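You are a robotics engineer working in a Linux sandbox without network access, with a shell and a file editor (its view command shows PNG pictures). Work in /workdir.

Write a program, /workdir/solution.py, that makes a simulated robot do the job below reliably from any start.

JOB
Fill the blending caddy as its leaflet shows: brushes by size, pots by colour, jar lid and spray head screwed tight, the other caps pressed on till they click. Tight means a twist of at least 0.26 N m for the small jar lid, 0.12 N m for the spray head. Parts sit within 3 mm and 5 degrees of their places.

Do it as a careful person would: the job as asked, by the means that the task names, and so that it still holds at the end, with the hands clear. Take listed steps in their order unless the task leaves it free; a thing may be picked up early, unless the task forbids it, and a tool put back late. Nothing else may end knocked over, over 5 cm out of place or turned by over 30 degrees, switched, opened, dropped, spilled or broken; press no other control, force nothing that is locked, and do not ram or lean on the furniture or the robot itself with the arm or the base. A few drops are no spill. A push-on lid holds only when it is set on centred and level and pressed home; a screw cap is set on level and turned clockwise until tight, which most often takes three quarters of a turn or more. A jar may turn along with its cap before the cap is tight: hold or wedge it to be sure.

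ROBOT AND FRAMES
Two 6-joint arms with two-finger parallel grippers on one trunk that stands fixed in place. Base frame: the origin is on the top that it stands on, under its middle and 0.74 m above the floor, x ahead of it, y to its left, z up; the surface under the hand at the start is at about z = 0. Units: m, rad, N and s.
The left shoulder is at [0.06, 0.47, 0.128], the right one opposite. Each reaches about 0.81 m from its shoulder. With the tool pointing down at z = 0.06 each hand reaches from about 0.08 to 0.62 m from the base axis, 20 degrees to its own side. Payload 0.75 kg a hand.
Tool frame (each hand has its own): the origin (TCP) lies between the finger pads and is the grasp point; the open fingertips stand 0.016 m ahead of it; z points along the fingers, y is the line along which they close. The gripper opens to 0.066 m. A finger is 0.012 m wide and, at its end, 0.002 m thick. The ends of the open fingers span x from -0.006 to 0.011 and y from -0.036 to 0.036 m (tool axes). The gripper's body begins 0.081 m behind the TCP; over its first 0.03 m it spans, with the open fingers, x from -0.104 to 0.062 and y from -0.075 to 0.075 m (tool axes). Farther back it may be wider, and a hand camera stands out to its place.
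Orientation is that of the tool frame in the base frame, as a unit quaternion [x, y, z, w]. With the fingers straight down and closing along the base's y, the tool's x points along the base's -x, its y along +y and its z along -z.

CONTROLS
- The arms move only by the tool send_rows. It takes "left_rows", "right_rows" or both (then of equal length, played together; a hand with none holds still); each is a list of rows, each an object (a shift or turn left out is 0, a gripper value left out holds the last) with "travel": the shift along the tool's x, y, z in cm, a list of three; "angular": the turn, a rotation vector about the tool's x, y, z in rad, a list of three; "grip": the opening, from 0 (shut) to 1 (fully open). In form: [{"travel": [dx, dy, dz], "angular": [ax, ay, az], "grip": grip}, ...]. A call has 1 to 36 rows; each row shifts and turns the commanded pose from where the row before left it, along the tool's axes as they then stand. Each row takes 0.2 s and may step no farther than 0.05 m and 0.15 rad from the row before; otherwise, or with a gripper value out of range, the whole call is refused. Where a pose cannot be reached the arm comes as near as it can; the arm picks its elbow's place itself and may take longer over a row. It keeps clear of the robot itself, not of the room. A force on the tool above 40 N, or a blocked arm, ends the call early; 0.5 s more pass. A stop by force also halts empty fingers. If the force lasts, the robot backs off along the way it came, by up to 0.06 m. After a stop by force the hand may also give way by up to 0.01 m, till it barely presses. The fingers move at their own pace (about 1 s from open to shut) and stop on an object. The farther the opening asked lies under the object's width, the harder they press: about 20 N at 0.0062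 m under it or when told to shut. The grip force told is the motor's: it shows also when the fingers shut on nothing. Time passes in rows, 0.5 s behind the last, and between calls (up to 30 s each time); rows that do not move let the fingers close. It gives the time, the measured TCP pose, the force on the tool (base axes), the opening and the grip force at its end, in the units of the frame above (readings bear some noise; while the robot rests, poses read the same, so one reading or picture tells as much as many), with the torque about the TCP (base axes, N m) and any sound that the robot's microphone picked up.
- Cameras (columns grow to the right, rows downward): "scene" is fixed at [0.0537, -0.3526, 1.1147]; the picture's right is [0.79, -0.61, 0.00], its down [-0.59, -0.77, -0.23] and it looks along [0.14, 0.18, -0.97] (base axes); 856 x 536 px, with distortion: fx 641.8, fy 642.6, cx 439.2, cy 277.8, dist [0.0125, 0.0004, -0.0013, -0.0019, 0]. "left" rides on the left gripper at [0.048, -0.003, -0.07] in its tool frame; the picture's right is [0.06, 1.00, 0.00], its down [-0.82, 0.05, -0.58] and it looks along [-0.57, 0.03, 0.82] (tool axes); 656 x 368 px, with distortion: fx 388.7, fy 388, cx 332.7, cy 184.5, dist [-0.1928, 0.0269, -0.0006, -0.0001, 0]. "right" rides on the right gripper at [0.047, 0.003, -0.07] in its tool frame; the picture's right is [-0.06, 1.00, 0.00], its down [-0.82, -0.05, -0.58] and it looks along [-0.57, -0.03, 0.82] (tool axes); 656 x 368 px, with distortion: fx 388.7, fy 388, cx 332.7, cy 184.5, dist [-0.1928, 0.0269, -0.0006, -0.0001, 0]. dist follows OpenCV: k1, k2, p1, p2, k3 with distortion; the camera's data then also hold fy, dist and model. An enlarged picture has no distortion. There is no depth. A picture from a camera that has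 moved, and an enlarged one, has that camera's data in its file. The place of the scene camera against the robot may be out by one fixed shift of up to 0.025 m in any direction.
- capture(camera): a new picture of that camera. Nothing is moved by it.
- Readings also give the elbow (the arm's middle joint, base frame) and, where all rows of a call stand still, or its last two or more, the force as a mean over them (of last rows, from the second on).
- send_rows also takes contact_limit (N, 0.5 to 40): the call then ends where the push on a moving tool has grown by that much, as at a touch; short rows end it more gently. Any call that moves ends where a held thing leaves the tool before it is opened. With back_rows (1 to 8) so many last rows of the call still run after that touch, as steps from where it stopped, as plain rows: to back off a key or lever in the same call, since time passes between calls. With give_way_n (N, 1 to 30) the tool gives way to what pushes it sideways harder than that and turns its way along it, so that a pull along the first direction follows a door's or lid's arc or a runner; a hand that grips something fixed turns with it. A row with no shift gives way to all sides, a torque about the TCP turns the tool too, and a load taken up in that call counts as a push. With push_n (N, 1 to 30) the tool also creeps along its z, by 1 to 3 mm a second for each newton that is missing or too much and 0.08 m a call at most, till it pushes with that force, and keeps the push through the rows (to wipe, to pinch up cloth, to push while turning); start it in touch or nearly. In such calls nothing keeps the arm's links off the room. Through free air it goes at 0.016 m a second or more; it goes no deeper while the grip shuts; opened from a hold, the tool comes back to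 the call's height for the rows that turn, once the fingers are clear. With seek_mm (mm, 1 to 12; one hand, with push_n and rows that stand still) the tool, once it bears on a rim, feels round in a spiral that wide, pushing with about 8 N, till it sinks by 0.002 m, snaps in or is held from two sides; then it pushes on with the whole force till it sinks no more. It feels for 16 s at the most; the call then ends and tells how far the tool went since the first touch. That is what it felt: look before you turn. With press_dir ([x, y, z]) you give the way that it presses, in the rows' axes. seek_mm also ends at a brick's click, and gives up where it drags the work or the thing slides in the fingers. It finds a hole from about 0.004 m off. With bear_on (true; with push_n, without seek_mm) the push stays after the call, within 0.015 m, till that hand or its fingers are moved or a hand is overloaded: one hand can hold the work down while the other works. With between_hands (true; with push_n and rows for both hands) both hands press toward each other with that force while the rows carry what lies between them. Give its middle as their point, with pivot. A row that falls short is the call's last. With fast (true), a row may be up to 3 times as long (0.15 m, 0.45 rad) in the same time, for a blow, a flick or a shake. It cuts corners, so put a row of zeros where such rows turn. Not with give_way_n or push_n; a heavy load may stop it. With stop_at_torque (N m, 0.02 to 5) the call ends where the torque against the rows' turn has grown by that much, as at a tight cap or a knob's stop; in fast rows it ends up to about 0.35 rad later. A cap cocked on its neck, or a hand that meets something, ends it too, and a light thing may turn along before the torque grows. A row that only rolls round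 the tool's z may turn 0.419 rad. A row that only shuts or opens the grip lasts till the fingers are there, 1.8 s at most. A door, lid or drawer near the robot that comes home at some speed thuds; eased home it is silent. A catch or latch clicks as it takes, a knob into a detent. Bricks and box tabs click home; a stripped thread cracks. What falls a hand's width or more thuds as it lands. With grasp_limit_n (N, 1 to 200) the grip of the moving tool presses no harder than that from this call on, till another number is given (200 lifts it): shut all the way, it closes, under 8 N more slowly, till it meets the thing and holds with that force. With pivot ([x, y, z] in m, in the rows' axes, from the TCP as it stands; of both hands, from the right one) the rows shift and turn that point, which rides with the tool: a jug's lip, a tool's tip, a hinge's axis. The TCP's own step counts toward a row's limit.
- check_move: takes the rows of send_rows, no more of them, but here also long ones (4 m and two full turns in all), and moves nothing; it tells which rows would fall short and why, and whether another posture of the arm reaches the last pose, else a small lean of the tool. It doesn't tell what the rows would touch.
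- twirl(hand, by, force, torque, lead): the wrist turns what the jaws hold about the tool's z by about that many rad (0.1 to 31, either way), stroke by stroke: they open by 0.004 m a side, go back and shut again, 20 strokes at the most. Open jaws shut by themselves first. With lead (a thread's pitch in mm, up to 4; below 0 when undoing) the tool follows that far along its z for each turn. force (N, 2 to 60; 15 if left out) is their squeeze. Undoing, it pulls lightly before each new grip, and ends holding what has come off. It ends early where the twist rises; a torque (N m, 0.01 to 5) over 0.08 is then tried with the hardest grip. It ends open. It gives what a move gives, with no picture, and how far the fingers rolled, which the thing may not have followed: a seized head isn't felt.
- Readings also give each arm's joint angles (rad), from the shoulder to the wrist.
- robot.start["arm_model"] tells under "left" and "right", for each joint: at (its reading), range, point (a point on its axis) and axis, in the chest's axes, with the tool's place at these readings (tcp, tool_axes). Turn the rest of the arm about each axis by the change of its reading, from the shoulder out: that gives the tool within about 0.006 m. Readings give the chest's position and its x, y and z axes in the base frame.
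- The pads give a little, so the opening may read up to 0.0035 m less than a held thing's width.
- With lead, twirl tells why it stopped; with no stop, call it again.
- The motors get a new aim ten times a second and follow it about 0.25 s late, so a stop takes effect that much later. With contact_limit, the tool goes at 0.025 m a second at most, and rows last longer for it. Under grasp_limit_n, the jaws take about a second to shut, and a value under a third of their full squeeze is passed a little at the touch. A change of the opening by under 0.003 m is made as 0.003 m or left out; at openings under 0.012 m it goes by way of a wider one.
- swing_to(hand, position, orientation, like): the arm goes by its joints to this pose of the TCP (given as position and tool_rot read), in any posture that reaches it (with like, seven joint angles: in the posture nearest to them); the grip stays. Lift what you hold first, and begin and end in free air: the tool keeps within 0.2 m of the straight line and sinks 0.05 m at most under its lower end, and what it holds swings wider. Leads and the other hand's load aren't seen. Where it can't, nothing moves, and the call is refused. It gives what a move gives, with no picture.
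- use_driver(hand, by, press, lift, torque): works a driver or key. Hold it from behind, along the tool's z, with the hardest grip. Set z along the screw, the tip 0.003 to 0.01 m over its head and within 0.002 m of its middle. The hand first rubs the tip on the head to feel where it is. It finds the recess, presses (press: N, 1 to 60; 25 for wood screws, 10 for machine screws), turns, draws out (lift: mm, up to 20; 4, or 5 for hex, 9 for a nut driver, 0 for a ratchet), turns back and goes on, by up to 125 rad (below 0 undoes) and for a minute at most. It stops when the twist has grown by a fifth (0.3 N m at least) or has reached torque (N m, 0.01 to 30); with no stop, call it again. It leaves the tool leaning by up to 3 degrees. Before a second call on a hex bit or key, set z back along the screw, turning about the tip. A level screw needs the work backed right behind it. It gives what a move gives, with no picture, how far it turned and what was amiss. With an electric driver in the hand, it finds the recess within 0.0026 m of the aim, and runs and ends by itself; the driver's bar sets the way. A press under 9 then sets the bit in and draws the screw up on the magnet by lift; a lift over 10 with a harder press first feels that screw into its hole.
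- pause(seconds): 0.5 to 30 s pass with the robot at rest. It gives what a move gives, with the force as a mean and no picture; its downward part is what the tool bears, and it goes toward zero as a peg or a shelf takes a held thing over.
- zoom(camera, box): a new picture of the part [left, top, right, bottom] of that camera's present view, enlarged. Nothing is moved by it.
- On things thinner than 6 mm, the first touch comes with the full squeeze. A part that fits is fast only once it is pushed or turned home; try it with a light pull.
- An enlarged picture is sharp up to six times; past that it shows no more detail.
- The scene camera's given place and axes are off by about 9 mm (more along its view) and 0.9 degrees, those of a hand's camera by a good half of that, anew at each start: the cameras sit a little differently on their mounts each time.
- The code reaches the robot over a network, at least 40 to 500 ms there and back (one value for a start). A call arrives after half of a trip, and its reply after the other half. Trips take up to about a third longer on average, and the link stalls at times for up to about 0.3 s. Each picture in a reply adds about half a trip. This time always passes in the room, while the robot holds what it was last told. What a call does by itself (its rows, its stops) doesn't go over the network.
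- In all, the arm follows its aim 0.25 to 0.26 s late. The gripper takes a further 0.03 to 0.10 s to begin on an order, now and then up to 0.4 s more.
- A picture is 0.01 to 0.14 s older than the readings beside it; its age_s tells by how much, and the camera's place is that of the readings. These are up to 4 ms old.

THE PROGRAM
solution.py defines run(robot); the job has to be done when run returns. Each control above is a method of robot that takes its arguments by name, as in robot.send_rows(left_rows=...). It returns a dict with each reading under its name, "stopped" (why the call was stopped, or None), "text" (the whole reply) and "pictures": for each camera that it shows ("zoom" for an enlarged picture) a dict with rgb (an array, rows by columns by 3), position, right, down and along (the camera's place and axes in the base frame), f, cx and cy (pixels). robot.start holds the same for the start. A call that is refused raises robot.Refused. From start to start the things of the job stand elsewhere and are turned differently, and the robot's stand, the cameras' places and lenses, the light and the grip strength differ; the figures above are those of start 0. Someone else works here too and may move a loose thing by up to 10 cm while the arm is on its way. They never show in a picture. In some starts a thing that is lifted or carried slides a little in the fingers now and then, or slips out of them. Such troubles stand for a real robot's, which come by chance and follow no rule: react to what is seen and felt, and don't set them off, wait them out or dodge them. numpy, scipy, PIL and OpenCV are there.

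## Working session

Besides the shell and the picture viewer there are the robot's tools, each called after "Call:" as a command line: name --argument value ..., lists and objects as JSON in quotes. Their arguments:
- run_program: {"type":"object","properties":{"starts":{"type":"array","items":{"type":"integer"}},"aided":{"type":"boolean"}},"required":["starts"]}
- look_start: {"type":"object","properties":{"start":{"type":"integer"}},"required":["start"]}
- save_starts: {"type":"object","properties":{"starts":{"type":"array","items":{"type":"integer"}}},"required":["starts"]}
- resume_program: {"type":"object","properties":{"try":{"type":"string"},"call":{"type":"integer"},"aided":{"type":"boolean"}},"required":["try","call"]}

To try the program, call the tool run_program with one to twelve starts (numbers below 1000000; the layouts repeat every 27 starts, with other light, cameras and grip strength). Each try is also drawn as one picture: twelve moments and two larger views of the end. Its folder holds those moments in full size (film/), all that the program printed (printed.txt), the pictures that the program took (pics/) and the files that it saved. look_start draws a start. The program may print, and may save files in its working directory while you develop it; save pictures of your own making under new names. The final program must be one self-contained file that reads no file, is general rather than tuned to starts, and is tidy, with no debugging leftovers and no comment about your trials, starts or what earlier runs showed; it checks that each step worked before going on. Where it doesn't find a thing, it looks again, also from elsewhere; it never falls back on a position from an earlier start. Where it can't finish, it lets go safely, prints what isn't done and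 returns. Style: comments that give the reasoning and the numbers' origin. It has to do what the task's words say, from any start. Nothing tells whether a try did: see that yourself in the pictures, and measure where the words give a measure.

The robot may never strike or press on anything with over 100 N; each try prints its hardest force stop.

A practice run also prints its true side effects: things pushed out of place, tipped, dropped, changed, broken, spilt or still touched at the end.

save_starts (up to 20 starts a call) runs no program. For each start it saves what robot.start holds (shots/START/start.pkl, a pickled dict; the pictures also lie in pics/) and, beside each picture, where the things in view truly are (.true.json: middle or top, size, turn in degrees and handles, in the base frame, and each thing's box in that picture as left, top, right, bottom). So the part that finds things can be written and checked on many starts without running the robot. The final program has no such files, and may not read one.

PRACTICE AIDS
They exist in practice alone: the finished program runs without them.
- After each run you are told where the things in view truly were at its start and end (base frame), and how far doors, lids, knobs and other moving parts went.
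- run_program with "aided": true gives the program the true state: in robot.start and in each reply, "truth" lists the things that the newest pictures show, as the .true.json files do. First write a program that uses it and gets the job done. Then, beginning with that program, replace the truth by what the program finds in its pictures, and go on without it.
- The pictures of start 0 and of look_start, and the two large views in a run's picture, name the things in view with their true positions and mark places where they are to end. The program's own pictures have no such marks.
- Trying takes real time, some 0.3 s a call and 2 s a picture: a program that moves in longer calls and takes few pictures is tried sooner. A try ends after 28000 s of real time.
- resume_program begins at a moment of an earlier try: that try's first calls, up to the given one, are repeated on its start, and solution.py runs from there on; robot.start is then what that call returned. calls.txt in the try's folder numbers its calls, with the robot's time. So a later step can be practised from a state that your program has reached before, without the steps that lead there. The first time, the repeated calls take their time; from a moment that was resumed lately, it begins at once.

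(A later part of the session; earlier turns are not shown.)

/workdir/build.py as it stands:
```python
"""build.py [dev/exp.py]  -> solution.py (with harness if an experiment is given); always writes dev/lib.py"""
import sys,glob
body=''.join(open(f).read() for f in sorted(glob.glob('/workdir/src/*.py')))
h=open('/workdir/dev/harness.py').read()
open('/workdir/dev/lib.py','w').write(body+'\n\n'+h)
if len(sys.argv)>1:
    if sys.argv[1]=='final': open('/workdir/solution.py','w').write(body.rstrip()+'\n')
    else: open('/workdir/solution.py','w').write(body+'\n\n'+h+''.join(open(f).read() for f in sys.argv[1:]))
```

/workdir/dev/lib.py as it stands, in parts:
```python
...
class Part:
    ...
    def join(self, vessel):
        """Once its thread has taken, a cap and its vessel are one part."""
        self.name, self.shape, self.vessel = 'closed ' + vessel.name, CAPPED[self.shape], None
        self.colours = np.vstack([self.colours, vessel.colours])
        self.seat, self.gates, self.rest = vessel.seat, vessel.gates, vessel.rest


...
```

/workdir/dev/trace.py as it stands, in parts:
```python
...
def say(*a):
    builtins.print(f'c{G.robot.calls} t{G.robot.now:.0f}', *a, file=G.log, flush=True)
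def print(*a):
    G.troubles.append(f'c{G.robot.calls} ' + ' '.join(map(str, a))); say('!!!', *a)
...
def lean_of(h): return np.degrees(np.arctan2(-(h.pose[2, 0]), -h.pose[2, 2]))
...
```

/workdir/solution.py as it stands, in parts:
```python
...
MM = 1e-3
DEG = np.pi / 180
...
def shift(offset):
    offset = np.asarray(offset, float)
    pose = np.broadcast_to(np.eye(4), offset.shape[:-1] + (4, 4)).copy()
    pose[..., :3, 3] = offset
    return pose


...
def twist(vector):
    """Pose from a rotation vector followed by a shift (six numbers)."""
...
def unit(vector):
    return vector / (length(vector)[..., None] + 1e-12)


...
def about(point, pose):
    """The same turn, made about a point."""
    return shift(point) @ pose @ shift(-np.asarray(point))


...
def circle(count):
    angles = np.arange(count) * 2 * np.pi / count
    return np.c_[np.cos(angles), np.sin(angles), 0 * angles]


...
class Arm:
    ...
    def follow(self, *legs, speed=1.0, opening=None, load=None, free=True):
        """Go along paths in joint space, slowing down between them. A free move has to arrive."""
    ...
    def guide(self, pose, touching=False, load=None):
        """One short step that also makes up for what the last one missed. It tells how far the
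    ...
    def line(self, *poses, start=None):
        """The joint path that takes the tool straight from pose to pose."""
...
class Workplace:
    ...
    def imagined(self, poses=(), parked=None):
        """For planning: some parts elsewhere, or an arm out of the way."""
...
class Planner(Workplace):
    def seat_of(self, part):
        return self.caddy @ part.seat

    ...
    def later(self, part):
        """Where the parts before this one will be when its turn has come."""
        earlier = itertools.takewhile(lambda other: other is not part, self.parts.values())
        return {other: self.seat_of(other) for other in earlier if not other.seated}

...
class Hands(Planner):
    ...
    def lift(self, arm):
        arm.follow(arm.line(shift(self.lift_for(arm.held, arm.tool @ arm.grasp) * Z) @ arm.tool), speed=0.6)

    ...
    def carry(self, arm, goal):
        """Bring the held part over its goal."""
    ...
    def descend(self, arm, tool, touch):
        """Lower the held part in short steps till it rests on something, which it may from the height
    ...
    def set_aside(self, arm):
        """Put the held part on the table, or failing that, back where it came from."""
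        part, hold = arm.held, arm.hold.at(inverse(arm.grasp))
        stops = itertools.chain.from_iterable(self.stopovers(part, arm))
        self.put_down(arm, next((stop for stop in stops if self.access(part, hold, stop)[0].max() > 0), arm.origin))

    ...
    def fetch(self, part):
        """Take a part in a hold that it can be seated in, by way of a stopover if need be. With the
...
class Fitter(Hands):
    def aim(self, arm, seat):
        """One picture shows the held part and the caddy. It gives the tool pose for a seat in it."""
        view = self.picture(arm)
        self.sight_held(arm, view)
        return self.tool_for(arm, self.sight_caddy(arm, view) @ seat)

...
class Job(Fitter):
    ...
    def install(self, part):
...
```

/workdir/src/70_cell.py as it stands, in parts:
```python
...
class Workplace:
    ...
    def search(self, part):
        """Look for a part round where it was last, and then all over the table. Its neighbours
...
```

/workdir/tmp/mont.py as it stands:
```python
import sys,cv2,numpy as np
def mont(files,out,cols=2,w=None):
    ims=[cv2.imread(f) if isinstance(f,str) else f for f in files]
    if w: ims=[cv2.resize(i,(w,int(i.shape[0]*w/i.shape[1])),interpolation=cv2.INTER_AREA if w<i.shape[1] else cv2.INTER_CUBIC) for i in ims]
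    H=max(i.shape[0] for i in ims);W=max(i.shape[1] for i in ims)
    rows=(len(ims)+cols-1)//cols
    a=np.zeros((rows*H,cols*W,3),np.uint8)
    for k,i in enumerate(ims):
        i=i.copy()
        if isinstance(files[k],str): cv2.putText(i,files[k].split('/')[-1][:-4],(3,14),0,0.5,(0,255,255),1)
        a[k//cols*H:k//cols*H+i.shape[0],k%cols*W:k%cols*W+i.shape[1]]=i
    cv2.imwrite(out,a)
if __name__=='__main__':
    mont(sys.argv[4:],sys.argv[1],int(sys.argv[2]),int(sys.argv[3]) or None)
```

```bash
cd /workdir; cat dev/trace.py; cat tmp/lg.sh tmp/rw.sh; cat tmp/tr.py
```

```text
# ---- tracing (development only) ----
import builtins
class G: robot = None; log = None; raw = None; n = 0; fits = []; truth = {}; troubles = []; stats = []; job = None
def say(*a):
    builtins.print(f'c{G.robot.calls} t{G.robot.now:.0f}', *a, file=G.log, flush=True)
def print(*a):
    G.troubles.append(f'c{G.robot.calls} ' + ' '.join(map(str, a))); say('!!!', *a)
def mm(v): return '(' + ' '.join(f'{x * 1e3:.1f}' for x in np.ravel(v)) + ')'
def dg(v): return '(' + ' '.join(f'{x / DEG:.1f}' for x in np.ravel(v)) + ')'
def lean_of(h): return np.degrees(np.arctan2(-(h.pose[2, 0]), -h.pose[2, 2]))
def extra(r): return ' | '.join(l for l in r['text'].split('\n') if l and not l.startswith(('left', 'right', 'chest', 'time', 'truth')))[:200]
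def wrap(cls, name):
    def deco(g):
        f = getattr(cls, name); setattr(cls, name, lambda self, *a, **k: g(f, self, *a, **k))
    return deco
_fit2 = Fit.__init__
def _fit3(self, views, shape, *a, **k):
    _fit2(self, views, shape, *a, **k); self.shape = shape; G.fits = G.fits[-12:] + [self]
Fit.__init__ = _fit3
def shot(tag, view, *pairs):
    im = None
    for shape, pose, col in pairs: im = overlay(view, shape, pose, im, col)
    cv2.imwrite(f'c{view.call:04d}_{tag}.jpg', im[:, :, ::-1], [cv2.IMWRITE_JPEG_QUALITY, 85])
def fit_of(pose):
    return next((f for f in G.fits[::-1] if np.allclose(f.pose, pose, atol=1e-7)), G.fits[-1])
def q(f): return f'{f.count:.0f}/{len(f.hits)}'
@wrap(Workplace, 'picture')
def _(f, w, arm):
    v = f(w, arm); v.call = G.robot.calls; t = G.robot.last.get('truth', []); t = t['things'] if isinstance(t, dict) else t
    for x in t: G.truth[x['name']] = x
    if w.stocked: KEPT.append(dict(call=v.call, readings=v.readings, opening=v.opening, arm=arm.name, truth=t, caddy=w.caddy, held=arm.held and arm.held.name, grasp=arm.grasp, first=arm.first_grasp))
    return v
KEPT = []
@wrap(Arm, 'take_readings')
def _(f, arm, r):
    f(arm, r)
    if G.raw: builtins.print(f'c{G.robot.calls} t{G.robot.now:.1f} {arm.name[0]} {sys._getframe(2).f_code.co_name} at {mm(arm.tool[:3, 3])} miss {mm((arm.tool - arm.tool_at(getattr(arm, "goal", arm.angles)))[:3, 3])} F {r[arm.name + "_ft_force"]} M {r[arm.name + "_moment"]} w {arm.opening * 1e3:.1f} {r[arm.name + "_finger_force"]} {extra(r)}', file=G.raw, flush=True)
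    if G.log and 'heard' in r['text']: say('   ', [l for l in r['text'].split('\n') if 'heard' in l])
import sys
@wrap(Hands, 'sight_part')
def _(f, w, v, part):
    before = part.pose
    try: pose = f(w, v, part)
    except Trouble:
        shot('lost', v, (part.shape, before, (255, 0, 0))); raise
    ft = fit_of(pose); say(f'  sight {q(ft)} merit {merit_of(ft, [v], part):.2f} moved {mm((pose - before)[:3, 3])} turned {dg(untwist(pose @ inverse(before))[:3])}')
    shot('part', v, (part.shape, before, (255, 0, 0)), (part.shape, pose, (0, 255, 0))); return pose
@wrap(Hands, 'take')
def _(f, w, part, hold):
    arm = hold.arm; say(f' take {part.name} {arm.name} lean {lean_of(hold):.0f} head {heading(hold.pose[:3, 1]) / DEG:.0f} w {hold.width * 1e3:.1f} gap {hold.gap * 1e3:.1f} at {mm(part.pose[:3, 3])}')
    f(w, part, hold); say(f'  held w {arm.opening * 1e3:.1f} off {mm(untwist(arm.grasp @ arm.hold.pose)[3:])} ease {arm.ease(arm.angles):.1f}'); return arm
@wrap(Hands, 'sight_held')
def _(f, w, arm, v):
    before = arm.grasp; f(w, arm, v); ft = fit_of(v.tool @ arm.grasp); d = untwist(shift(-PAD) @ arm.grasp @ inverse(before) @ shift(PAD))
    say(f'  in hand {q(ft)} slip {dg(d[:3])} {mm(d[3:])} w {arm.opening * 1e3:.1f}'); G.held = [(arm.held.shape, v.tool @ before, (255, 0, 0)), (ft.shape, ft.pose, (0, 255, 0))]; shot('held', v, *G.held)
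@wrap(Hands, 'sight_caddy')
def _(f, w, arm, v):
    before = w.caddy; pose = f(w, arm, v); ft = G.fits[-1]; s = arm.held.seat if arm.held else np.eye(4)
    say(f'  caddy {q(ft)} seat moved {mm((ft.pose @ s - before @ s)[:3, 3])}'); shot('held', v, *G.held, (CADDY, pose, (0, 255, 255))); return pose
@wrap(Hands, 'descend')
def _(f, w, arm, tool, touch):
    h = f(w, arm, tool, touch); say(f'  descend touch {touch * 1e3:.0f} -> {h * 1e3:.1f} side {mm((arm.tool - tool)[:2, 3])}' + (' BLOCKED' if h > arm.held.rest else ' AIR' if h == DEEPEST else '')); return h
@wrap(Arm, 'seek')
def _(f, arm):
    before = arm.tool; f(arm); say('  seek', mm((arm.tool - before)[:3, 3]), extra(G.robot.last)); G.stats.append('seek:' + arm.held.name)
@wrap(Fitter, 'press')
def _(f, w, arm, tool):
    was = clicked(arm); f(w, arm, tool); say(f'  press (clicked before {was}) -> {clicked(arm)} at {mm((arm.tool - tool)[:3, 3])}')
@wrap(Fitter, 'insert')
def _(f, w, arm, seat):
    G.aims = 0; say(f' insert {arm.held.name} ease {arm.ease(arm.angles):.1f}')
    try: f(w, arm, seat)
    finally:
        if G.aims > 1: G.stats.append(f'{arm.held.name}x{G.aims}')
@wrap(Fitter, 'aim')
def _(f, w, arm, seat):
    G.aims += 1; return f(w, arm, seat)
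@wrap(Fitter, 'run_down')
def _(f, w, arm):
    z = arm.tool[2, 3]; f(w, arm); say(f'  run down: sunk {(z - arm.tool[2, 3]) * 1e3:.1f} to {mm((arm.tool @ arm.grasp - w.seat_of(arm.held))[:3, 3])}')
@wrap(Fitter, 'sight_foot')
def _(f, w, helper, vessel, pose):
    new = f(w, helper, vessel, pose); ft = G.fits[-1]; say(f'  foot {q(ft)} moved {mm((ft.pose - pose)[:3, 3])}'); shot('foot', ft.views[0], (vessel.shape, pose, (255, 0, 0)), (vessel.shape, ft.pose, (0, 255, 0))); return new
@wrap(Arm, 'roll')
def _(f, arm, angle):
    m = f(arm, angle); G.rolls.append(f'{m:.2f}' if angle > .1 else f'f{m:.2f}' if angle > 0 else '/'); return m
@wrap(Fitter, 'twist_tight')
def _(f, w, arm, helper):
    G.rolls = []; r = 0
    try: r = f(w, arm, helper); return r
    finally: say('  twist', ' '.join(G.rolls), f'=> {r:.2f}'); G.stats.append(f'T{r:.2f}')
@wrap(Job, 'sight_seated')
def _(f, w, arm, part):
    try: f(w, arm, part)
    finally:
        ft = G.fits[-1]; d = untwist(inverse(w.seat_of(part)) @ ft.pose); v = ft.views[0]
        say(f'  seated {q(ft)} merit {merit_of(ft, [v], part):.2f} off {mm(d[3:])} {dg(d[:3])}'); shot('seated', v, (part.shape, w.seat_of(part), (255, 0, 0)), (part.shape, ft.pose, (0, 255, 0)))
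@wrap(Workplace, 'search')
def _(f, w, part):
    before = {p: p.pose for p in w.parts.values()}; say('search', part.name)
    try: f(w, part)
    finally: say(' found', {p.name: mm((p.pose - b)[:3, 3]) for p, b in before.items() if b is not None and (p is part or length((p.pose - b)[:3, 3]) > .003)})
def save(w):
    keep = w.views, w.sightings, w.random; w.views, w.sightings, w.random = [], [], None
    dump(f'w{G.robot.calls}.pkl', w); w.views, w.sightings, w.random = keep
for _name in ('install', 'stage'):
    @wrap(Job, _name)
    def _(f, w, part, name=_name):
        if name == 'install': say('==', part.name); save(w)
        return f(w, part)
@wrap(Job, 'prepare')
def _(f, w):
    G.job = w
    if RESUME is None: f(w); say('prepared', [p.name for p in w.parts.values() if p.lost], w.wall); save(w)
def judge():
    """Offsets of the parts from their seats by the last truth (aided runs only)."""
    if not G.truth: return ''
    w = G.job; r = G.robot.capture(camera='scene'); t = r.get('truth', []); t = t['things'] if isinstance(t, dict) else t
    for x in t: G.truth[x['name']] = x
    pickle.dump((G.truth, w.caddy), open('end.pkl', 'wb'))
    c = G.truth['blending caddy']; frame = w.caddy.copy(); frame[:2, 3] = c['centre'][:2]; out = []
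    for name, x in G.truth.items():
        key = name.replace('blending ', '').replace('paint ', '').replace('small mist ', '').replace('small retarder ', '').replace('rinse ', '').replace('brush bridge', 'bridge').replace('pot lid', 'lid')
        part = leaflet_parts().get(key)
        if part is None: continue
        d = spot(inverse(frame), x['centre']) - spot(part.seat, part.shape.top / 2 * Z); off = length(d[:2]) / MM
        yaw = (x['yaw'] - heading(frame[:3, 0]) / DEG + 45) % 90 - 45
        if 'brush' in key: out.append(f'{key[:3]} {off:.1f}/{x["tilt"]}/{yaw:.0f}')
        elif off > 2.2 or x['tilt'] > 2 or abs(d[2]) > 2 * MM: out.append(f'{key} {mm(d)}/{x["tilt"]}')
    return ' | '.join(out)
RESUME = None
_run, _Job = run, Job
def run(robot):
    global Job
    G.robot = Spy(robot); G.log, G.raw = open('log.txt', 'w'), open('raw.txt', 'w'); t = time.process_time()
    if RESUME:
        w = undump(RESUME, G.robot); w.random = np.random.default_rng(2); G.robot.calls = int(RESUME.split('/w')[-1][:-4]); w.robot = G.robot
        for a in w.arms: a.robot = G.robot
        Job = lambda robot: w
    try: _run(G.robot)
    except Exception: builtins.print(traceback.format_exc()[-1200:]); traceback.print_exc(file=G.log)
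    pickle.dump(KEPT, open('kept.pkl', 'wb'))
    with contextlib.suppress(Exception): builtins.print(judge())
    builtins.print(G.robot.stamp(), f'cpu {time.process_time() - t:.0f}', ' '.join(G.stats)); builtins.print('\n'.join(G.troubles)[-1200:])
#!/bin/bash
# compact view of a log: lg.sh RUN [from-call [to-call]]
awk -v a=${2:-0} -v b=${3:-99999} '{c=substr($1,2)+0; if(c>=a&&c<=b) print}' /workdir/runs/$1/log.txt | sed 's/ t[0-9]* / /; s/   */ /g; s/the \(left\|right\) tool went.*//' | grep -v '^c[0-9]* ==' | grep -v 'insert' | awk '{printf "%s%s", ($2=="take"||$2=="!!!"?"\n":" |"), ($2=="take"||$2=="!!!"?$0:substr($0,index($0,$2)))}' | sed 's/descend touch/d/g; s/turned ([^)]*)//g; s/merit /m/g; s/in hand/ih/g; s/seat moved//g; s/side ([^)]*)//g; s/clicked before //g; s/  */ /g; s/BLOCKED/B/g'; echo
#!/bin/bash
awk -v a=$2 -v b=$3 '{c=substr($1,2)+0; if(c>=a&&c<=b) print}' /workdir/runs/$1/raw.txt | sed 's/ t[0-9.]* / /; s/send_poses //; s/,//g' | cut -c1-${4:-150}
import pickle,sys,re
K=pickle.load(open(f'/workdir/runs/{sys.argv[1]}/kept.pkl','rb'))
for k in K:
    if int(sys.argv[3])<=k['call']<=int(sys.argv[4]):
        print(k['call'], ' | '.join(f"{t['name'][-12:]} {[round(c*1e3) for c in t['centre']]} y{t['yaw']:.0f} t{t['tilt']}" for t in k['truth'] if re.search(sys.argv[2],t['name'])))
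```

```bash
cd /workdir; for s in 0 2 4 7 8 10 11 12; do echo "=== $s"; a=$(grep '== spray head' runs/047_start$s/log.txt | head -1 | cut -d' ' -f1 | tr -d c); b=$(grep '== overcap' runs/047_start$s/log.txt | head -1 | cut -d' ' -f1 | tr -d c); awk -v a=$a -v b=${b:-99999} '{c=substr($1,2)+0; if(c>=a&&c<=b) print}' runs/047_start$s/log.txt | grep -E 'take|descend|seek|run down|!!!' | sed 's/ t[0-9]* / /; s/   */ /g; s/descend touch/d/; s/the \(left\|right\) tool went.*//' | cut -c1-70 | tr '\n' '|' | cut -c1-900; echo; done
```

```text
=== 0
c724 take spray head right lean -50 head -90 w 27.4 gap 7.0 at (40.0 -|c769 d 66 -> 16.2 side (-0.9 -1.2) BLOCKED|c770 seek (3.3 7.3 -0.4) |c775 d 16 -> 16.3 side (-0.9 -0.3) BLOCKED|c810 d 66 -> 16.0 side (-0.5 -0.5) BLOCKED|c811 seek (3.0 1.1 -12.5) |c816 d 4 -> 4.0 side (0.5 -0.8)|c844 run down: sunk 4.7 to (1.7 -1.6 -0.5)|c938 d 15 -> -2.6 side (1.5 0.3)|c941 take overcap right lean -60 head -90 w 21.5 gap 7.0 at (94.0 -140|

=== 2
c732 take spray head left lean -90 head -45 w 3.7 gap 7.0 at (554.6 24|c757 d 4 -> -6.3 side (-0.9 -0.1)|c759 take spray head left lean -70 head -90 w 27.4 gap 7.0 at (130.0 -|c802 d 66 -> 16.7 side (0.1 0.1) BLOCKED|c803 seek (-0.1 -1.9 -0.8) |c808 d 16 -> 16.8 side (-0.3 -0.5) BLOCKED|c843 d 66 -> 16.5 side (0.0 -0.2) BLOCKED|c844 seek (0.1 0.1 -1.0) |c849 d 16 -> 16.5 side (-0.4 0.1) BLOCKED|c884 d 66 -> 16.8 side (-0.6 -0.4) BLOCKED|c885 seek (3.7 -1.4 -12.1) |c889 d 5 -> 4.9 side (1.4 0.3)|c938 run down: sunk 5.9 to (4.0 -0.6 -0.6)|c1035 d 15 -> -0.8 side (1.4 0.3)|c1038 take overcap right lean -20 head 165 w 21.5 gap 7.0 at (40.0 -23|

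=== 4
c825 take spray head right lean -50 head -90 w 27.4 gap 7.0 at (40.0 -|c846 d 66 -> 59.4 side (0.2 0.4) BLOCKED|c859 d 66 -> 59.5 side (-0.1 -0.3) BLOCKED|c872 d 66 -> 59.5 side (-0.1 -0.6) BLOCKED|c908 d 66 -> 14.4 side (-0.6 0.5) BLOCKED|c909 seek (1.4 0.2 -0.5) |c914 d 15 -> 14.9 side (0.3 -0.1) BLOCKED|c927 d 66 -> 59.8 side (-0.4 -0.2) BLOCKED|c940 d 66 -> 59.9 side (-0.6 0.5) BLOCKED|c977 d 66 -> 13.0 side (-0.8 -0.0) BLOCKED|c978 seek (1.5 0.6 -11.8) |c982 d 2 -> 1.7 side (0.3 -0.3)|c1010 run down: sunk 1.2 to (-0.3 -1.1 0.8)|c1133 d 15 -> 9.1 side (0.5 0.1) BLOCKED|c1134 seek (-4.0 -1.8 -0.3) |c1144 d 9 -> -1.2 side (1.2 -0.1)|c1147 take overcap right lean -60 head -90 w 21.5 gap 7.0 at (74.0 -15|

=== 7
c701 take spray head left lean -100 head -75 w 3.7 gap 7.0 at (434.7 9|c726 d 4 -> -9.0 side (0.7 -0.9) AIR|c728 take spray head left lean 80 head 90 w 27.4 gap 7.0 at (90.0 100.|c770 d 66 -> 17.8 side (-1.1 -0.7) BLOCKED|c771 seek (-0.0 0.9 -1.7) |c776 d 17 -> 17.8 side (-0.8 0.4) BLOCKED|c810 d 66 -> 17.8 side (-0.6 0.3) BLOCKED|c811 seek (1.0 -0.4 -1.1) |c816 d 17 -> 17.4 side (-0.0 0.2) BLOCKED|c850 d 66 -> 17.8 side (-0.8 -0.9) BLOCKED|c851 seek (0.7 -0.1 -1.8) |c856 d 17 -> 17.4 side (-0.6 0.4) BLOCKED|c890 d 66 -> 17.6 side (-0.4 0.1) BLOCKED|c891 seek (3.6 -1.8 -0.8) |c896 d 17 -> 17.4 side (-0.3 0.5) BLOCKED|c930 d 66 -> 17.7 side (0.7 0.2) BLOCKED|c931 seek (0.5 -2.5 -0.8) |c936 d 17 -> 17.5 side (-0.1 0.4) BLOCKED|c970 d 66 -> 17.4 side (0.0 -0.7) BLOCKED|c971 seek (-0.9 0.3 -1.2) |c976 d 17 -> 17.8 side (-0.6 1.0) BLOCKED|c1010 d 66 -> 17.6 side (0.4 0.4) BLOCKED|c1011 seek (

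=== 8
c729 take spray head right lean -50 head -90 w 27.4 gap 7.0 at (140.0 |c772 d 66 -> 15.9 side (0.1 -0.3) BLOCKED|c773 seek (1.6 3.9 -0.0) |c778 d 16 -> 16.1 side (-0.2 -0.2) BLOCKED|c814 d 66 -> 14.7 side (-1.1 0.5) BLOCKED|c815 seek (3.3 4.6 1.0) |c821 d 16 -> 15.2 side (-0.4 -0.4) BLOCKED|c857 d 66 -> 15.0 side (-0.5 -0.8) BLOCKED|c858 seek (0.7 0.4 -0.4) |c863 d 16 -> 15.5 side (-1.1 -0.5) BLOCKED|c899 d 66 -> 14.2 side (-0.2 -0.2) BLOCKED|c900 seek (2.3 2.6 -0.3) |c905 d 14 -> 14.4 side (-0.4 -1.0) BLOCKED|c941 d 66 -> 14.5 side (-0.2 0.3) BLOCKED|c942 seek (1.5 1.7 -0.3) |c947 d 15 -> 15.0 side (-0.5 -0.1) BLOCKED|c982 d 66 -> 16.4 side (-0.6 0.3) BLOCKED|c983 seek (2.0 3.0 -0.2) |c988 d 17 -> 16.9 side (-0.3 0.1) BLOCKED|c1024 d 66 -> 14.5 side (-0.3 -0.2) BLOCKED|c1025 seek (1.1 2.3 -0.8) |c1030 d 14 -> 14.7 side (-0.6 -1.1) BLOCKED|c1065 d 66 -> 16.5 side (-0.4 0.7) BLOCKED|c1066

=== 10
c755 take spray head right lean -50 head -75 w 27.4 gap 7.0 at (40.0 -|c797 d 66 -> 18.6 side (-0.6 -0.2) BLOCKED|c798 seek (-0.0 2.5 -12.3) |c802 d 7 -> 6.4 side (-0.1 -0.1)|c825 run down: sunk 6.5 to (-0.9 0.3 0.4)|c933 d 15 -> -2.2 side (-0.5 0.3)|c936 take overcap right lean -80 head -90 w 21.5 gap 7.0 at (114.0 30.|

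=== 11
c774 take spray head right lean -50 head -90 w 27.4 gap 7.0 at (40.0 -|c818 d 66 -> 14.5 side (-0.5 -0.3) BLOCKED|c819 seek (0.8 0.5 -13.1) |c823 d 2 -> 1.9 side (-0.2 0.0)|c851 run down: sunk 1.8 to (0.5 0.3 0.3)|c959 d 15 -> -2.0 side (0.6 0.1)|c962 take overcap right lean -70 head -90 w 21.5 gap 7.0 at (24.0 -150|

=== 12
c873 take spray head left lean -100 head -90 w 3.7 gap 7.0 at (360.0 3|c897 d 4 -> -9.0 side (0.7 0.6) AIR|c899 take spray head right lean -70 head -75 w 27.4 gap 7.0 at (370.0 |c945 d 66 -> 16.0 side (0.3 -0.3) BLOCKED|c946 seek (-1.2 3.3 0.1) |c951 d 16 -> 15.9 side (-0.3 -0.7) BLOCKED|c986 d 66 -> 15.9 side (0.4 0.3) BLOCKED|c987 seek (1.5 0.5 -0.3) |c991 d 16 -> 15.6 side (0.7 -0.9) BLOCKED|c1026 d 66 -> 15.8 side (0.5 0.2) BLOCKED|c1027 seek (-0.6 -1.6 -0.4) |c1032 d 16 -> 15.8 side (0.1 -0.7) BLOCKED|c1067 d 66 -> 15.8 side (-0.2 -0.1) BLOCKED|c1068 seek (-0.6 3.3 -0.0) |c1072 d 16 -> 15.6 side (0.8 -0.4) BLOCKED|c1107 d 66 -> 15.9 side (-0.1 0.1) BLOCKED|c1108 seek (-1.5 1.1 -0.2) |c1113 d 16 -> 15.9 side (-0.3 -0.8) BLOCKED|c1148 d 66 -> 15.8 side (0.4 -0.2) BLOCKED|c1149 seek (0.1 0.7 -0.3) |c1154 d 16 -> 15.8 side (-0.2 -0.5) BLOCKED|c1190 d 66 -> 14.8 side (0.1 -0.3) BLOCKED|c
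```

```bash
cd /workdir; ls runs/047_start7/*.jpg | sed 's/.*\///' | tr '\n' ' ' | cut -c1-1500; echo; python3 tmp/mont.py tmp/a.png 2 656 runs/047_start7/c07[3-7]*_held.jpg runs/047_start12/c09[0-5]*_held.jpg; tmp/rw.sh 047_start7 760 777 230; grep -h 'seek' runs/047_start12/log.txt | head -8 | cut -c1-260
```

```text
c0097_part.jpg c0105_held.jpg c0118_part.jpg c0126_held.jpg c0145_seated.jpg c0147_part.jpg c0156_held.jpg c0207_seated.jpg c0210_part.jpg c0219_held.jpg c0271_seated.jpg c0274_part.jpg c0282_held.jpg c0334_seated.jpg c0337_part.jpg c0345_held.jpg c0397_seated.jpg c0400_part.jpg c0408_held.jpg c0460_seated.jpg c0463_part.jpg c0471_held.jpg c0488_part.jpg c0497_held.jpg c0516_seated.jpg c0519_part.jpg c0527_held.jpg c0546_seated.jpg c0549_part.jpg c0557_held.jpg c0575_seated.jpg c0577_part.jpg c0585_held.jpg c0601_part.jpg c0611_held.jpg c0653_held.jpg c0656_foot.jpg c0661_foot.jpg c0682_held.jpg c0701_seated.jpg c0704_part.jpg c0713_held.jpg c0730_part.jpg c0738_held.jpg c0778_held.jpg c0818_held.jpg c0858_held.jpg c0898_held.jpg c0938_held.jpg c0978_held.jpg c1018_held.jpg c1058_held.jpg c1069_held.jpg c1152_held.jpg c1155_foot.jpg c1160_foot.jpg c1186_foot.jpg c1213_foot.jpg c1230_held.jpg c1247_seated.jpg c1250_part.jpg c1258_held.jpg c1292_seated.jpg c1294_part.jpg c1303_held.jpg c1322_seated.jpg c1324_part.jpg c1332_held.jpg c1350_seated.jpg c1352_part.jpg c1362_held.jpg c1381_seated.jpg c1383_part.jpg c1391_held.jpg c1410_seated.jpg c1412_part.jpg c1420_held.jpg c1437_seated.jpg c1439_part.jpg c1448_held.jpg c1465_seated.jpg c1468_part.jpg c1477_held.jpg c1497_seated.jpg c1499_part.jpg c1507_held.jpg c1534_seated.jpg 

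c760 l at (233.8 -73.1 117.6) miss (-1.0 -0.1 0.1) F [0.4 -0.9 2.6] M [0.2 0.12 -0.04] w 25.5 28.1 
c761 l at (234.8 -73.4 114.8) miss (0.1 -0.4 -0.7) F [-0.4 8.4 2.8] M [0.02 0.14 -0.05] w 25.5 27.6 
c762 l at (234.9 -73.1 114.4) miss (0.2 -0.1 0.9) F [0.3 -0.6 2.7] M [0.17 0.11 -0.06] w 25.5 28.0 
c763 l at (234.0 -73.8 111.6) miss (-0.7 -0.9 0.1) F [-0.8 -0.4 3.4] M [-0.03 -0.15 0.11] w 25.5 28.5 
c764 l at (234.7 -72.8 108.4) miss (-0.0 0.2 -1.0) F [-0.4 3.7 2.7] M [0.0 0.09 -0.13] w 25.5 28.1 
c765 l at (235.2 -72.6 107.0) miss (0.5 0.4 -0.5) F [-0.2 0.0 3.4] M [0.18 0.13 -0.05] w 25.5 28.1 
c766 l at (234.3 -73.7 106.1) miss (-0.5 -0.7 0.7) F [0.5 -0.8 3.3] M [0.06 0.0 0.04] w 25.5 28.2 
c767 l at (234.1 -73.5 104.0) miss (-0.7 -0.5 0.5) F [0.7 -1.6 4.0] M [0.2 0.03 -0.15] w 25.5 28.2 
c768 l at (235.4 -73.2 103.5) miss (0.7 -0.2 2.0) F [-0.3 8.1 4.7] M [0.18 -0.04 -0.15] w 25.5 28.2 
c769 l at (235.4 -73.3 103.3) miss (0.7 -0.3 3.8) F [0.4 2.3 5.5] M [-0.1 -0.07 0.0] w 25.5 28.1 
c770 l at (233.6 -73.7 103.8) miss (-1.1 -0.7 0.5) F [1.0 -8.6 -5.8] M [-0.11 -0.06 0.06] w 25.8 27.2 
c771 l seek at (233.6 -72.8 102.2) miss (-1.1 0.2 -1.1) F [-0.7 -2.5 10.6] M [-0.04 -0.29 0.12] w 25.5 28.1 the left tool went since the first touch: [-0.0009 0.0013 -0.0006]
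c772 l take_hold at (233.4 -72.8 102.6) miss (-0.8 0.1 0.4) F [1.0 -3.4 -2.6] M [-0.17 -0.08 0.02] w 25.8 27.8 
c773 l at (234.2 -72.4 103.3) miss (-0.0 0.5 1.2) F [0.3 -0.3 -5.4] M [-0.14 -0.07 0.03] w 25.5 27.8 
c774 l at (232.6 -74.2 103.4) miss (-1.6 -1.3 3.2) F [-0.6 -1.5 4.0] M [0.09 -0.07 0.03] w 25.5 28.1 
c775 l at (233.0 -73.6 103.2) miss (-1.2 -0.7 5.1) F [0.1 -2.0 5.6] M [0.1 0.09 -0.06] w 25.5 28.2 
c776 l at (233.3 -72.6 103.7) miss (-0.8 0.4 0.5) F [-0.3 -1.3 -5.8] M [-0.14 -0.05 0.03] w 25.5 28.1 
c777 l at (234.4 -72.9 184.7) miss (0.3 0.1 -0.8) F [0.2 0.3 -5.3] M [-0.12 -0.03 0.06] w 25.5 28.6 
c477 t798   seek (1.1 -2.5 -13.9) the left tool went since the first touch: [0.0002, -0.0018, -0.0088] | stopped in row 2 (left hand): it sank and bears again, or is held from two sides; the commanded pose is now the measured one
c494 t836   seek (-0.0 -2.2 -3.4) the left tool went since the first touch: [-0.001, -0.0006, -0.0029]
c585 t958   seek (0.4 0.6 -6.2) the left tool went since the first touch: [0.0002, 0.0006, -0.0066] | stopped in row 2 (left hand): it sank and bears again, or is held from two sides; the commanded pose is now the measured one
c706 t1175   seek (-2.0 -0.8 -9.9) the right tool went since the first touch: [-0.0016, -0.0004, -0.0002]
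c946 t1574   seek (-1.2 3.3 0.1) the right tool went since the first touch: [-0.0016, 0.0027, 0.0002]
c987 t1638   seek (1.5 0.5 -0.3) the right tool went since the first touch: [0.0009, 0.0, -0.0002]
c1027 t1700   seek (-0.6 -1.6 -0.4) the right tool went since the first touch: [-0.0007, -0.0022, -0.0002]
c1068 t1762   seek (-0.6 3.3 -0.0) the right tool went since the first touch: [-0.0013, 0.0023, 0.0]
```

View /workdir/tmp/a.png

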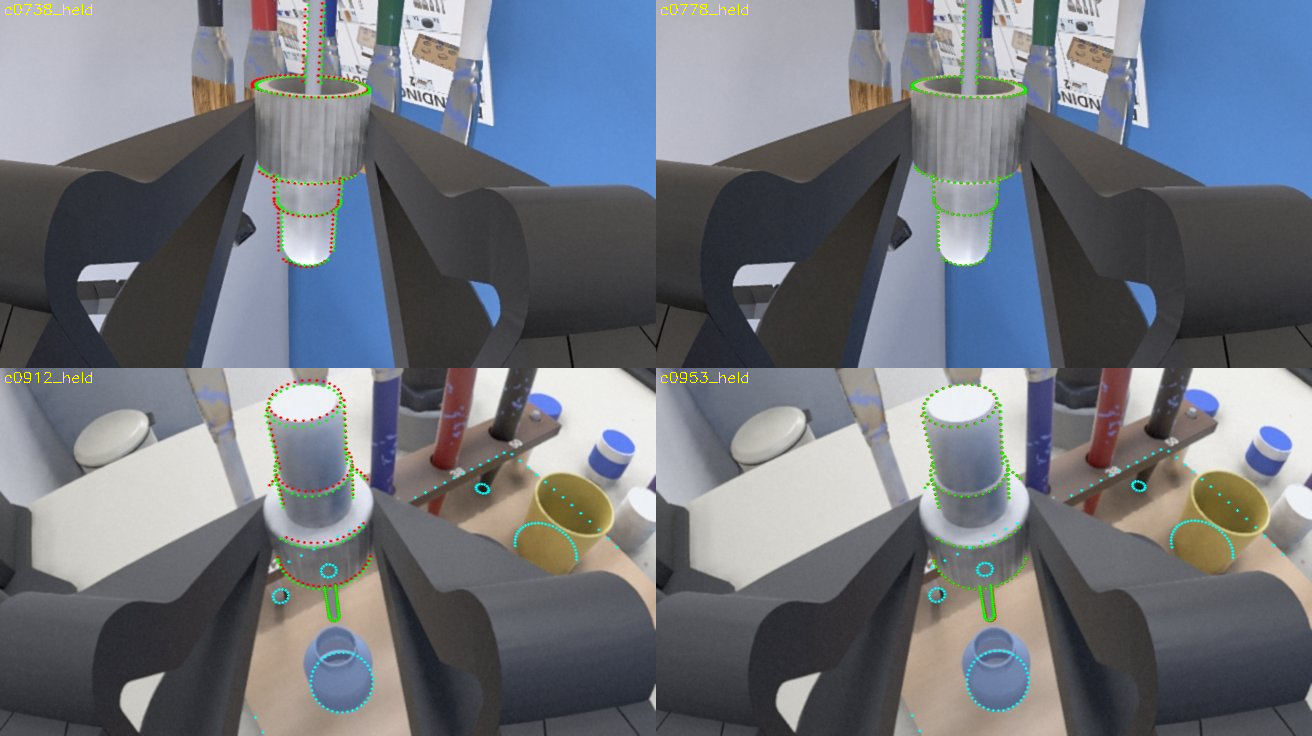

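```bash
cd /workdir; cat > tmp/st.py <<'E'
import re,sys,glob,collections
first=collections.defaultdict(list)
for f in sorted(sum([glob.glob(f'/workdir/runs/{r}_start*/log.txt') for r in sys.argv[1:]],[])):
    name=None;seq=None
    for l in open(f):
        m=re.search(r' insert (.*) ease',l)
        if m:
            name=re.sub('(purple|blue|teal|white|black|red|green) ','',m[1]); seq=[]; first[name].append(seq)
        elif ' take ' in l or 'seated' in l: seq=None
        elif seq is not None:
            if 'descend' in l: seq.append('B' if 'BLOCKED' in l else 'A' if 'AIR' in l else 'o')
            elif ' seek ' in l: seq.append('s')
            elif ' rock' in l: seq.append('r')
            elif ' press' in l: seq.append('P' if '-> True' in l else 'p')
for n,v in first.items():
    c=collections.Counter(''.join(s) if len(s)<12 else ''.join(s)[:4]+f'..{len(s)}' for s in v); print(n,len(v),dict(c.most_common()))
E
python3 tmp/st.py 047
```

```text
bridge 14 {'o': 10, 'BBsB..32': 1, 'BsAB..26': 1, 'ABsB..17': 1, 'ABsA..22': 1}
brush 46 {'o': 46}
cup 9 {'o': 9}
jar 9 {'o': 6, 'Bso': 2, 'BsBB..21': 1}
bottle 8 {'o': 5, 'Bso': 3}
jar lid 8 {'o': 6, 'Bso': 2}
closed jar 8 {'o': 6, 'Bso': 2}
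spray head 8 {'Bso': 2, 'BsBBso': 1, 'BsBB..43': 1, 'BsBBsBBso': 1, 'BBBBsBBBBso': 1, 'BsBB..28': 1, 'BsBB..30': 1}
closed bottle 7 {'o': 5, 'Bso': 2}
overcap 7 {'oP': 5, 'BpsoP': 2}
pot 29 {'o': 27, 'BsBB..24': 1, 'Bso': 1}
lid 28 {'oP': 18, 'BP': 4, 'opsoP': 4, 'opoP': 1, 'BpsoP': 1}
```

```bash
cd /workdir; cp -r src tmp/src_c10a
cat > dev/e12.py <<'E'


def hook(self, arm, tool, height, side, tilt=10 * DEG, out=3.5 * MM, back=2 * MM):
    base = shift(height * Z) @ tool
    mouth = (base @ arm.grasp)[:3, 3]
    def pose(aside, up, angle):
        return shift(aside * side + up * Z) @ about(mouth, twist(np.r_[angle * np.cross(Z, side), 0, 0, 0])) @ base
    def tell(tag):
        d = (arm.tool @ arm.grasp)[:3, 3] - mouth
        return f'{tag}({d @ side * 1e3:.1f} {d @ np.cross(Z, side) * 1e3:.1f} {d[2] * 1e3:.1f})'
    out_ = []
    arm.follow(arm.line(pose(0, 5 * MM, 0), pose(out, 5 * MM, tilt)), speed=0.5, free=False)
    for up in (3, 1, -1):
        arm.guide(pose(out, up * MM, tilt), touching=up < 2)
    out_.append(tell('low'))
    for aside in np.linspace(out, -back, 5)[1:]:
        arm.guide(pose(aside, -1.5 * MM, tilt), touching=True)
    out_.append(tell('swept'))
    for share in (0.7, 0.4, 0.1):
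        arm.guide(pose(-back * share, -1.5 * MM - (1 - share) * 3 * MM, tilt * share), touching=True)
    out_.append(tell('up'))
    say('  rock', *out_)

def fill(self):
    self.install(self.parts['bottle'])
    part = self.parts['spray head']
    with self.imagined(self.later(part)):
        arm = self.fetch(part) if False else None
    arm = self.fetch(part); self.lift(arm); self.carry(arm, self.seat_of(part))
    res = []
    for k, nudge in enumerate(np.vstack([0 * Z, 1.5 * MM * circle(4), 2.8 * MM * circle(5)])):
        tool = shift(nudge) @ self.aim(arm, part.seat)
        if k: arm.follow(arm.line(shift(26 * MM * Z) @ tool), speed=0.5)
        h = self.descend(arm, tool, 66 * MM if k == 0 else 20 * MM)
        r = f'{h * 1e3:.0f}'
        if h > 10 * MM:
            side = unit(np.cross(Z, arm.tool[:3, 1])) * (1 if k % 2 else -1)
            hook(self, arm, tool, h, side)
            h = self.descend(arm, tool, (arm.tool - tool)[2, 3] + 2 * MM)
            r += f'>{h * 1e3:.0f}'
        res.append(r)
        arm.follow(arm.line(shift(35 * MM * Z) @ tool), speed=0.3, free=False)
    print(f'lean {lean_of(arm.hold):.0f}', *res)
    arm.follow(arm.line(shift(100 * MM * Z) @ tool), speed=0.3)
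    self.set_aside(arm)
    self.parts = {}
Job.fill = fill
E
python3 build.py dev/trace.py dev/e12.py && tail -3 solution.py
```

```text
    self.set_aside(arm)
    self.parts = {}
Job.fill = fill
```

Call:
run_program --starts '[2,7,8,12]'

```text
start 2: the program ran to its end; ended at 280 s after 133 calls; force stops 0; side effects: kit pump is still touched; picture: runs/048_start2/film.png
truly, at the start (base frame, m): blending caddy middle [0.295, -0.12, 0.045], turned -90.0 degrees; white paint pot middle [0.278, 0.084, 0.022], turned -91.0 degrees; teal paint pot middle [0.107, 0.133, 0.022], turned -99.0 degrees; blue paint pot middle [0.193, 0.101, 0.022], turned 59.0 degrees; purple paint pot middle [0.284, 0.147, 0.022], turned -96.0 degrees; small mist bottle middle [0.516, 0.252, 0.037], turned 174.0 degrees; small retarder jar middle [0.425, 0.217, 0.031], turned -115.0 degrees; rinse cup middle [0.096, -0.084, 0.033], turned -145.0 degrees; brush bridge middle [0.328, -0.305, 0.005], turned -1.0 degrees; white blending brush middle [0.367, -0.462, 0.018], turned 93.0 degrees; green blending brush middle [0.364, -0.36, 0.019], turned 93.0 degrees; blue blending brush middle [0.376, -0.569, 0.02], turned 93.0 degrees; red blending brush middle [0.371, -0.412, 0.021], turned 93.0 degrees; black blending brush middle [0.379, -0.516, 0.021], turned 93.0 degrees; white pot lid middle [0.333, 0.248, 0.006], turned -109.0 degrees; teal pot lid middle [0.376, 0.068, 0.006], turned -98.0 degrees
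truly, at the end (base frame, m): blending caddy middle [0.295, -0.12, 0.045], turned -90.0 degrees; white paint pot middle [0.278, 0.084, 0.022], turned -91.0 degrees; teal paint pot middle [0.107, 0.133, 0.022], turned -99.0 degrees; blue paint pot middle [0.193, 0.101, 0.022], turned 59.0 degrees; purple paint pot middle [0.284, 0.147, 0.022], turned -96.0 degrees; small mist bottle middle [0.298, -0.029, 0.049], turned 84.0 degrees; small retarder jar middle [0.425, 0.217, 0.031], turned -115.0 degrees; rinse cup middle [0.096, -0.084, 0.033], turned -145.0 degrees; brush bridge middle [0.328, -0.305, 0.005], turned -1.0 degrees; white blending brush middle [0.367, -0.462, 0.018], turned 93.0 degrees; green blending brush middle [0.364, -0.36, 0.019], turned 93.0 degrees; blue blending brush middle [0.376, -0.569, 0.02], turned 93.0 degrees; red blending brush middle [0.371, -0.412, 0.021], turned 93.0 degrees; black blending brush middle [0.379, -0.516, 0.021], turned 93.0 degrees; white pot lid middle [0.333, 0.248, 0.006], turned -109.0 degrees; teal pot lid middle [0.376, 0.068, 0.006], turned -98.0 degrees

[c133 p47 sim 280 real 257 wait 216] cpu 39 
c132 Giving up: the right arm cannot go straight there.
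c133 Not done: bridge, black brush, red brush, blue brush, green brush, white brush, cup, jar, jar lid, spray head, overcap, purple pot, blue pot, teal pot, white pot, purple lid, blue lid, teal lid, white lid.

start 7: the program ran to its end; ended at 554 s after 400 calls; force stops 0; side effects: none; picture: runs/048_start7/film.png
truly, at the start (base frame, m): blending caddy middle [0.229, -0.172, 0.045], turned -93.0 degrees; white paint pot middle [0.233, 0.024, 0.022], turned -94.0 degrees; teal paint pot middle [0.162, 0.094, 0.022], turned -106.0 degrees; blue paint pot middle [0.085, -0.037, 0.022], turned -70.0 degrees; purple paint pot middle [0.242, 0.091, 0.022], turned 67.0 degrees; small mist bottle middle [0.383, 0.318, 0.037], turned 165.0 degrees; small retarder jar middle [0.336, 0.201, 0.031], turned 7.0 degrees; rinse cup middle [0.506, 0.034, 0.033], turned -12.0 degrees; brush bridge middle [0.295, -0.355, 0.005], turned 0.0 degrees; white blending brush middle [0.315, -0.522, 0.018], turned 96.0 degrees; green blending brush middle [0.306, -0.419, 0.019], turned 96.0 degrees; blue blending brush middle [0.329, -0.628, 0.02], turned 96.0 degrees; red blending brush middle [0.316, -0.471, 0.021], turned 96.0 degrees; black blending brush middle [0.329, -0.575, 0.021], turned 96.0 degrees; white pot lid middle [0.253, 0.185, 0.006], turned -104.0 degrees; teal pot lid middle [0.335, 0.016, 0.006], turned -85.0 degrees
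truly, at the end (base frame, m): blending caddy middle [0.227, -0.173, 0.045], turned -92.0 degrees; white paint pot middle [0.233, 0.024, 0.022], turned -94.0 degrees; teal paint pot middle [0.162, 0.094, 0.022], turned -106.0 degrees; blue paint pot middle [0.085, -0.037, 0.022], turned -70.0 degrees; purple paint pot middle [0.242, 0.091, 0.022], turned 67.0 degrees; small mist bottle middle [0.009, -0.182, 0.02], turned -174.0 degrees; small retarder jar middle [0.336, 0.201, 0.031], turned 7.0 degrees; rinse cup middle [0.506, 0.034, 0.033], turned -12.0 degrees; brush bridge middle [0.295, -0.355, 0.005], turned 0.0 degrees; white blending brush middle [0.315, -0.522, 0.018], turned 96.0 degrees; green blending brush middle [0.306, -0.419, 0.019], turned 96.0 degrees; blue blending brush middle [0.329, -0.628, 0.02], turned 96.0 degrees; red blending brush middle [0.316, -0.471, 0.021], turned 96.0 degrees; black blending brush middle [0.329, -0.575, 0.021], turned 96.0 degrees; white pot lid middle [0.253, 0.185, 0.006], turned -104.0 degrees; teal pot lid middle [0.335, 0.016, 0.006], turned -85.0 degrees

[c400 p58 sim 554 real 516 wait 472] cpu 43 seek:bottle
c384 lean 80 17>4 4 14>18 19>5 4 18>18 18>18 4 4 18>18
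c400 The caddy is filled.

start 8: the program ran to its end; ended at 546 s after 441 calls; force stops 0; side effects: none; picture: runs/048_start8/film.png
truly, at the start (base frame, m): blending caddy middle [0.295, -0.27, 0.045], turned -90.0 degrees; white paint pot middle [0.275, -0.071, 0.022], turned -47.0 degrees; teal paint pot middle [0.076, -0.084, 0.022], turned -55.0 degrees; blue paint pot middle [0.159, -0.061, 0.022], turned 132.0 degrees; purple paint pot middle [0.297, 0.0, 0.022], turned -96.0 degrees; small mist bottle middle [0.522, -0.255, 0.037], turned -86.0 degrees; small retarder jar middle [0.534, 0.107, 0.031], turned -168.0 degrees; rinse cup middle [0.648, -0.087, 0.033], turned -111.0 degrees; brush bridge middle [0.361, -0.45, 0.005], turned -1.0 degrees; white blending brush middle [0.366, -0.606, 0.018], turned 90.0 degrees; green blending brush middle [0.367, -0.503, 0.019], turned 90.0 degrees; blue blending brush middle [0.368, -0.713, 0.02], turned 90.0 degrees; red blending brush middle [0.371, -0.556, 0.021], turned 90.0 degrees; black blending brush middle [0.374, -0.66, 0.021], turned 90.0 degrees; white pot lid middle [0.176, 0.046, 0.006], turned -106.0 degrees; teal pot lid middle [0.355, -0.08, 0.006], turned -90.0 degrees
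truly, at the end (base frame, m): blending caddy middle [0.305, -0.269, 0.045], turned -92.0 degrees; white paint pot middle [0.275, -0.071, 0.022], turned -47.0 degrees; teal paint pot middle [0.076, -0.084, 0.022], turned -55.0 degrees; blue paint pot middle [0.159, -0.061, 0.022], turned 132.0 degrees; purple paint pot middle [0.297, 0.0, 0.022], turned -96.0 degrees; small mist bottle middle [0.016, -0.219, 0.02], turned 95.0 degrees; small retarder jar middle [0.534, 0.107, 0.031], turned -168.0 degrees; rinse cup middle [0.648, -0.087, 0.033], turned -111.0 degrees; brush bridge middle [0.361, -0.45, 0.005], turned -1.0 degrees; white blending brush middle [0.366, -0.606, 0.018], turned 90.0 degrees; green blending brush middle [0.367, -0.503, 0.019], turned 90.0 degrees; blue blending brush middle [0.368, -0.713, 0.02], turned 90.0 degrees; red blending brush middle [0.371, -0.556, 0.021], turned 90.0 degrees; black blending brush middle [0.374, -0.66, 0.021], turned 90.0 degrees; white pot lid middle [0.176, 0.046, 0.006], turned -106.0 degrees; teal pot lid middle [0.355, -0.08, 0.006], turned -90.0 degrees

[c441 p60 sim 546 real 504 wait 461] cpu 43 
c428 lean -50 12>12 2 15>14 12>-0 7 13>13 13>8 0 12>9 12>12
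c441 The caddy is filled.

start 12: the program ran to its end; ended at 702 s after 435 calls; force stops 0; side effects: none; picture: runs/048_start12/film.png
truly, at the start (base frame, m): blending caddy middle [0.201, -0.116, 0.045], turned 92.0 degrees; white paint pot middle [0.217, 0.076, 0.022], turned -94.0 degrees; teal paint pot middle [-0.043, 0.077, 0.022], turned -7.0 degrees; blue paint pot middle [0.154, 0.121, 0.022], turned -113.0 degrees; purple paint pot middle [0.216, 0.145, 0.022], turned -90.0 degrees; small mist bottle middle [0.516, 0.181, 0.037], turned -59.0 degrees; small retarder jar middle [0.339, 0.25, 0.031], turned 164.0 degrees; rinse cup middle [0.445, 0.051, 0.033], turned 28.0 degrees; brush bridge middle [0.295, -0.305, 0.005], turned 0.0 degrees; white blending brush middle [0.295, -0.473, 0.018], turned 98.0 degrees; green blending brush middle [0.282, -0.371, 0.019], turned 98.0 degrees; blue blending brush middle [0.313, -0.579, 0.02], turned 98.0 degrees; red blending brush middle [0.294, -0.423, 0.021], turned 98.0 degrees; black blending brush middle [0.311, -0.526, 0.021], turned 98.0 degrees; white pot lid middle [0.247, 0.229, 0.006], turned -94.0 degrees; teal pot lid middle [0.288, 0.085, 0.006], turned -89.0 degrees
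truly, at the end (base frame, m): blending caddy middle [0.201, -0.116, 0.045], turned 92.0 degrees; white paint pot middle [0.217, 0.076, 0.022], turned -94.0 degrees; teal paint pot middle [-0.043, 0.077, 0.022], turned -7.0 degrees; blue paint pot middle [0.154, 0.121, 0.022], turned -113.0 degrees; purple paint pot middle [0.216, 0.145, 0.022], turned -90.0 degrees; small mist bottle middle [0.42, -0.244, 0.02], turned 26.0 degrees; small retarder jar middle [0.339, 0.25, 0.031], turned 164.0 degrees; rinse cup middle [0.445, 0.051, 0.033], turned 28.0 degrees; brush bridge middle [0.295, -0.305, 0.005], turned 0.0 degrees; white blending brush middle [0.295, -0.473, 0.018], turned 98.0 degrees; green blending brush middle [0.282, -0.371, 0.019], turned 98.0 degrees; blue blending brush middle [0.313, -0.579, 0.02], turned 98.0 degrees; red blending brush middle [0.294, -0.423, 0.021], turned 98.0 degrees; black blending brush middle [0.311, -0.526, 0.021], turned 98.0 degrees; white pot lid middle [0.247, 0.229, 0.006], turned -94.0 degrees; teal pot lid middle [0.288, 0.085, 0.006], turned -89.0 degrees

[c435 p60 sim 701 real 685 wait 638] cpu 46 
c419 lean -60 16>17 4 18>15 15>19 5 15>17 19>19 19>19 19>15 15>18
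c435 The caddy is filled.
```

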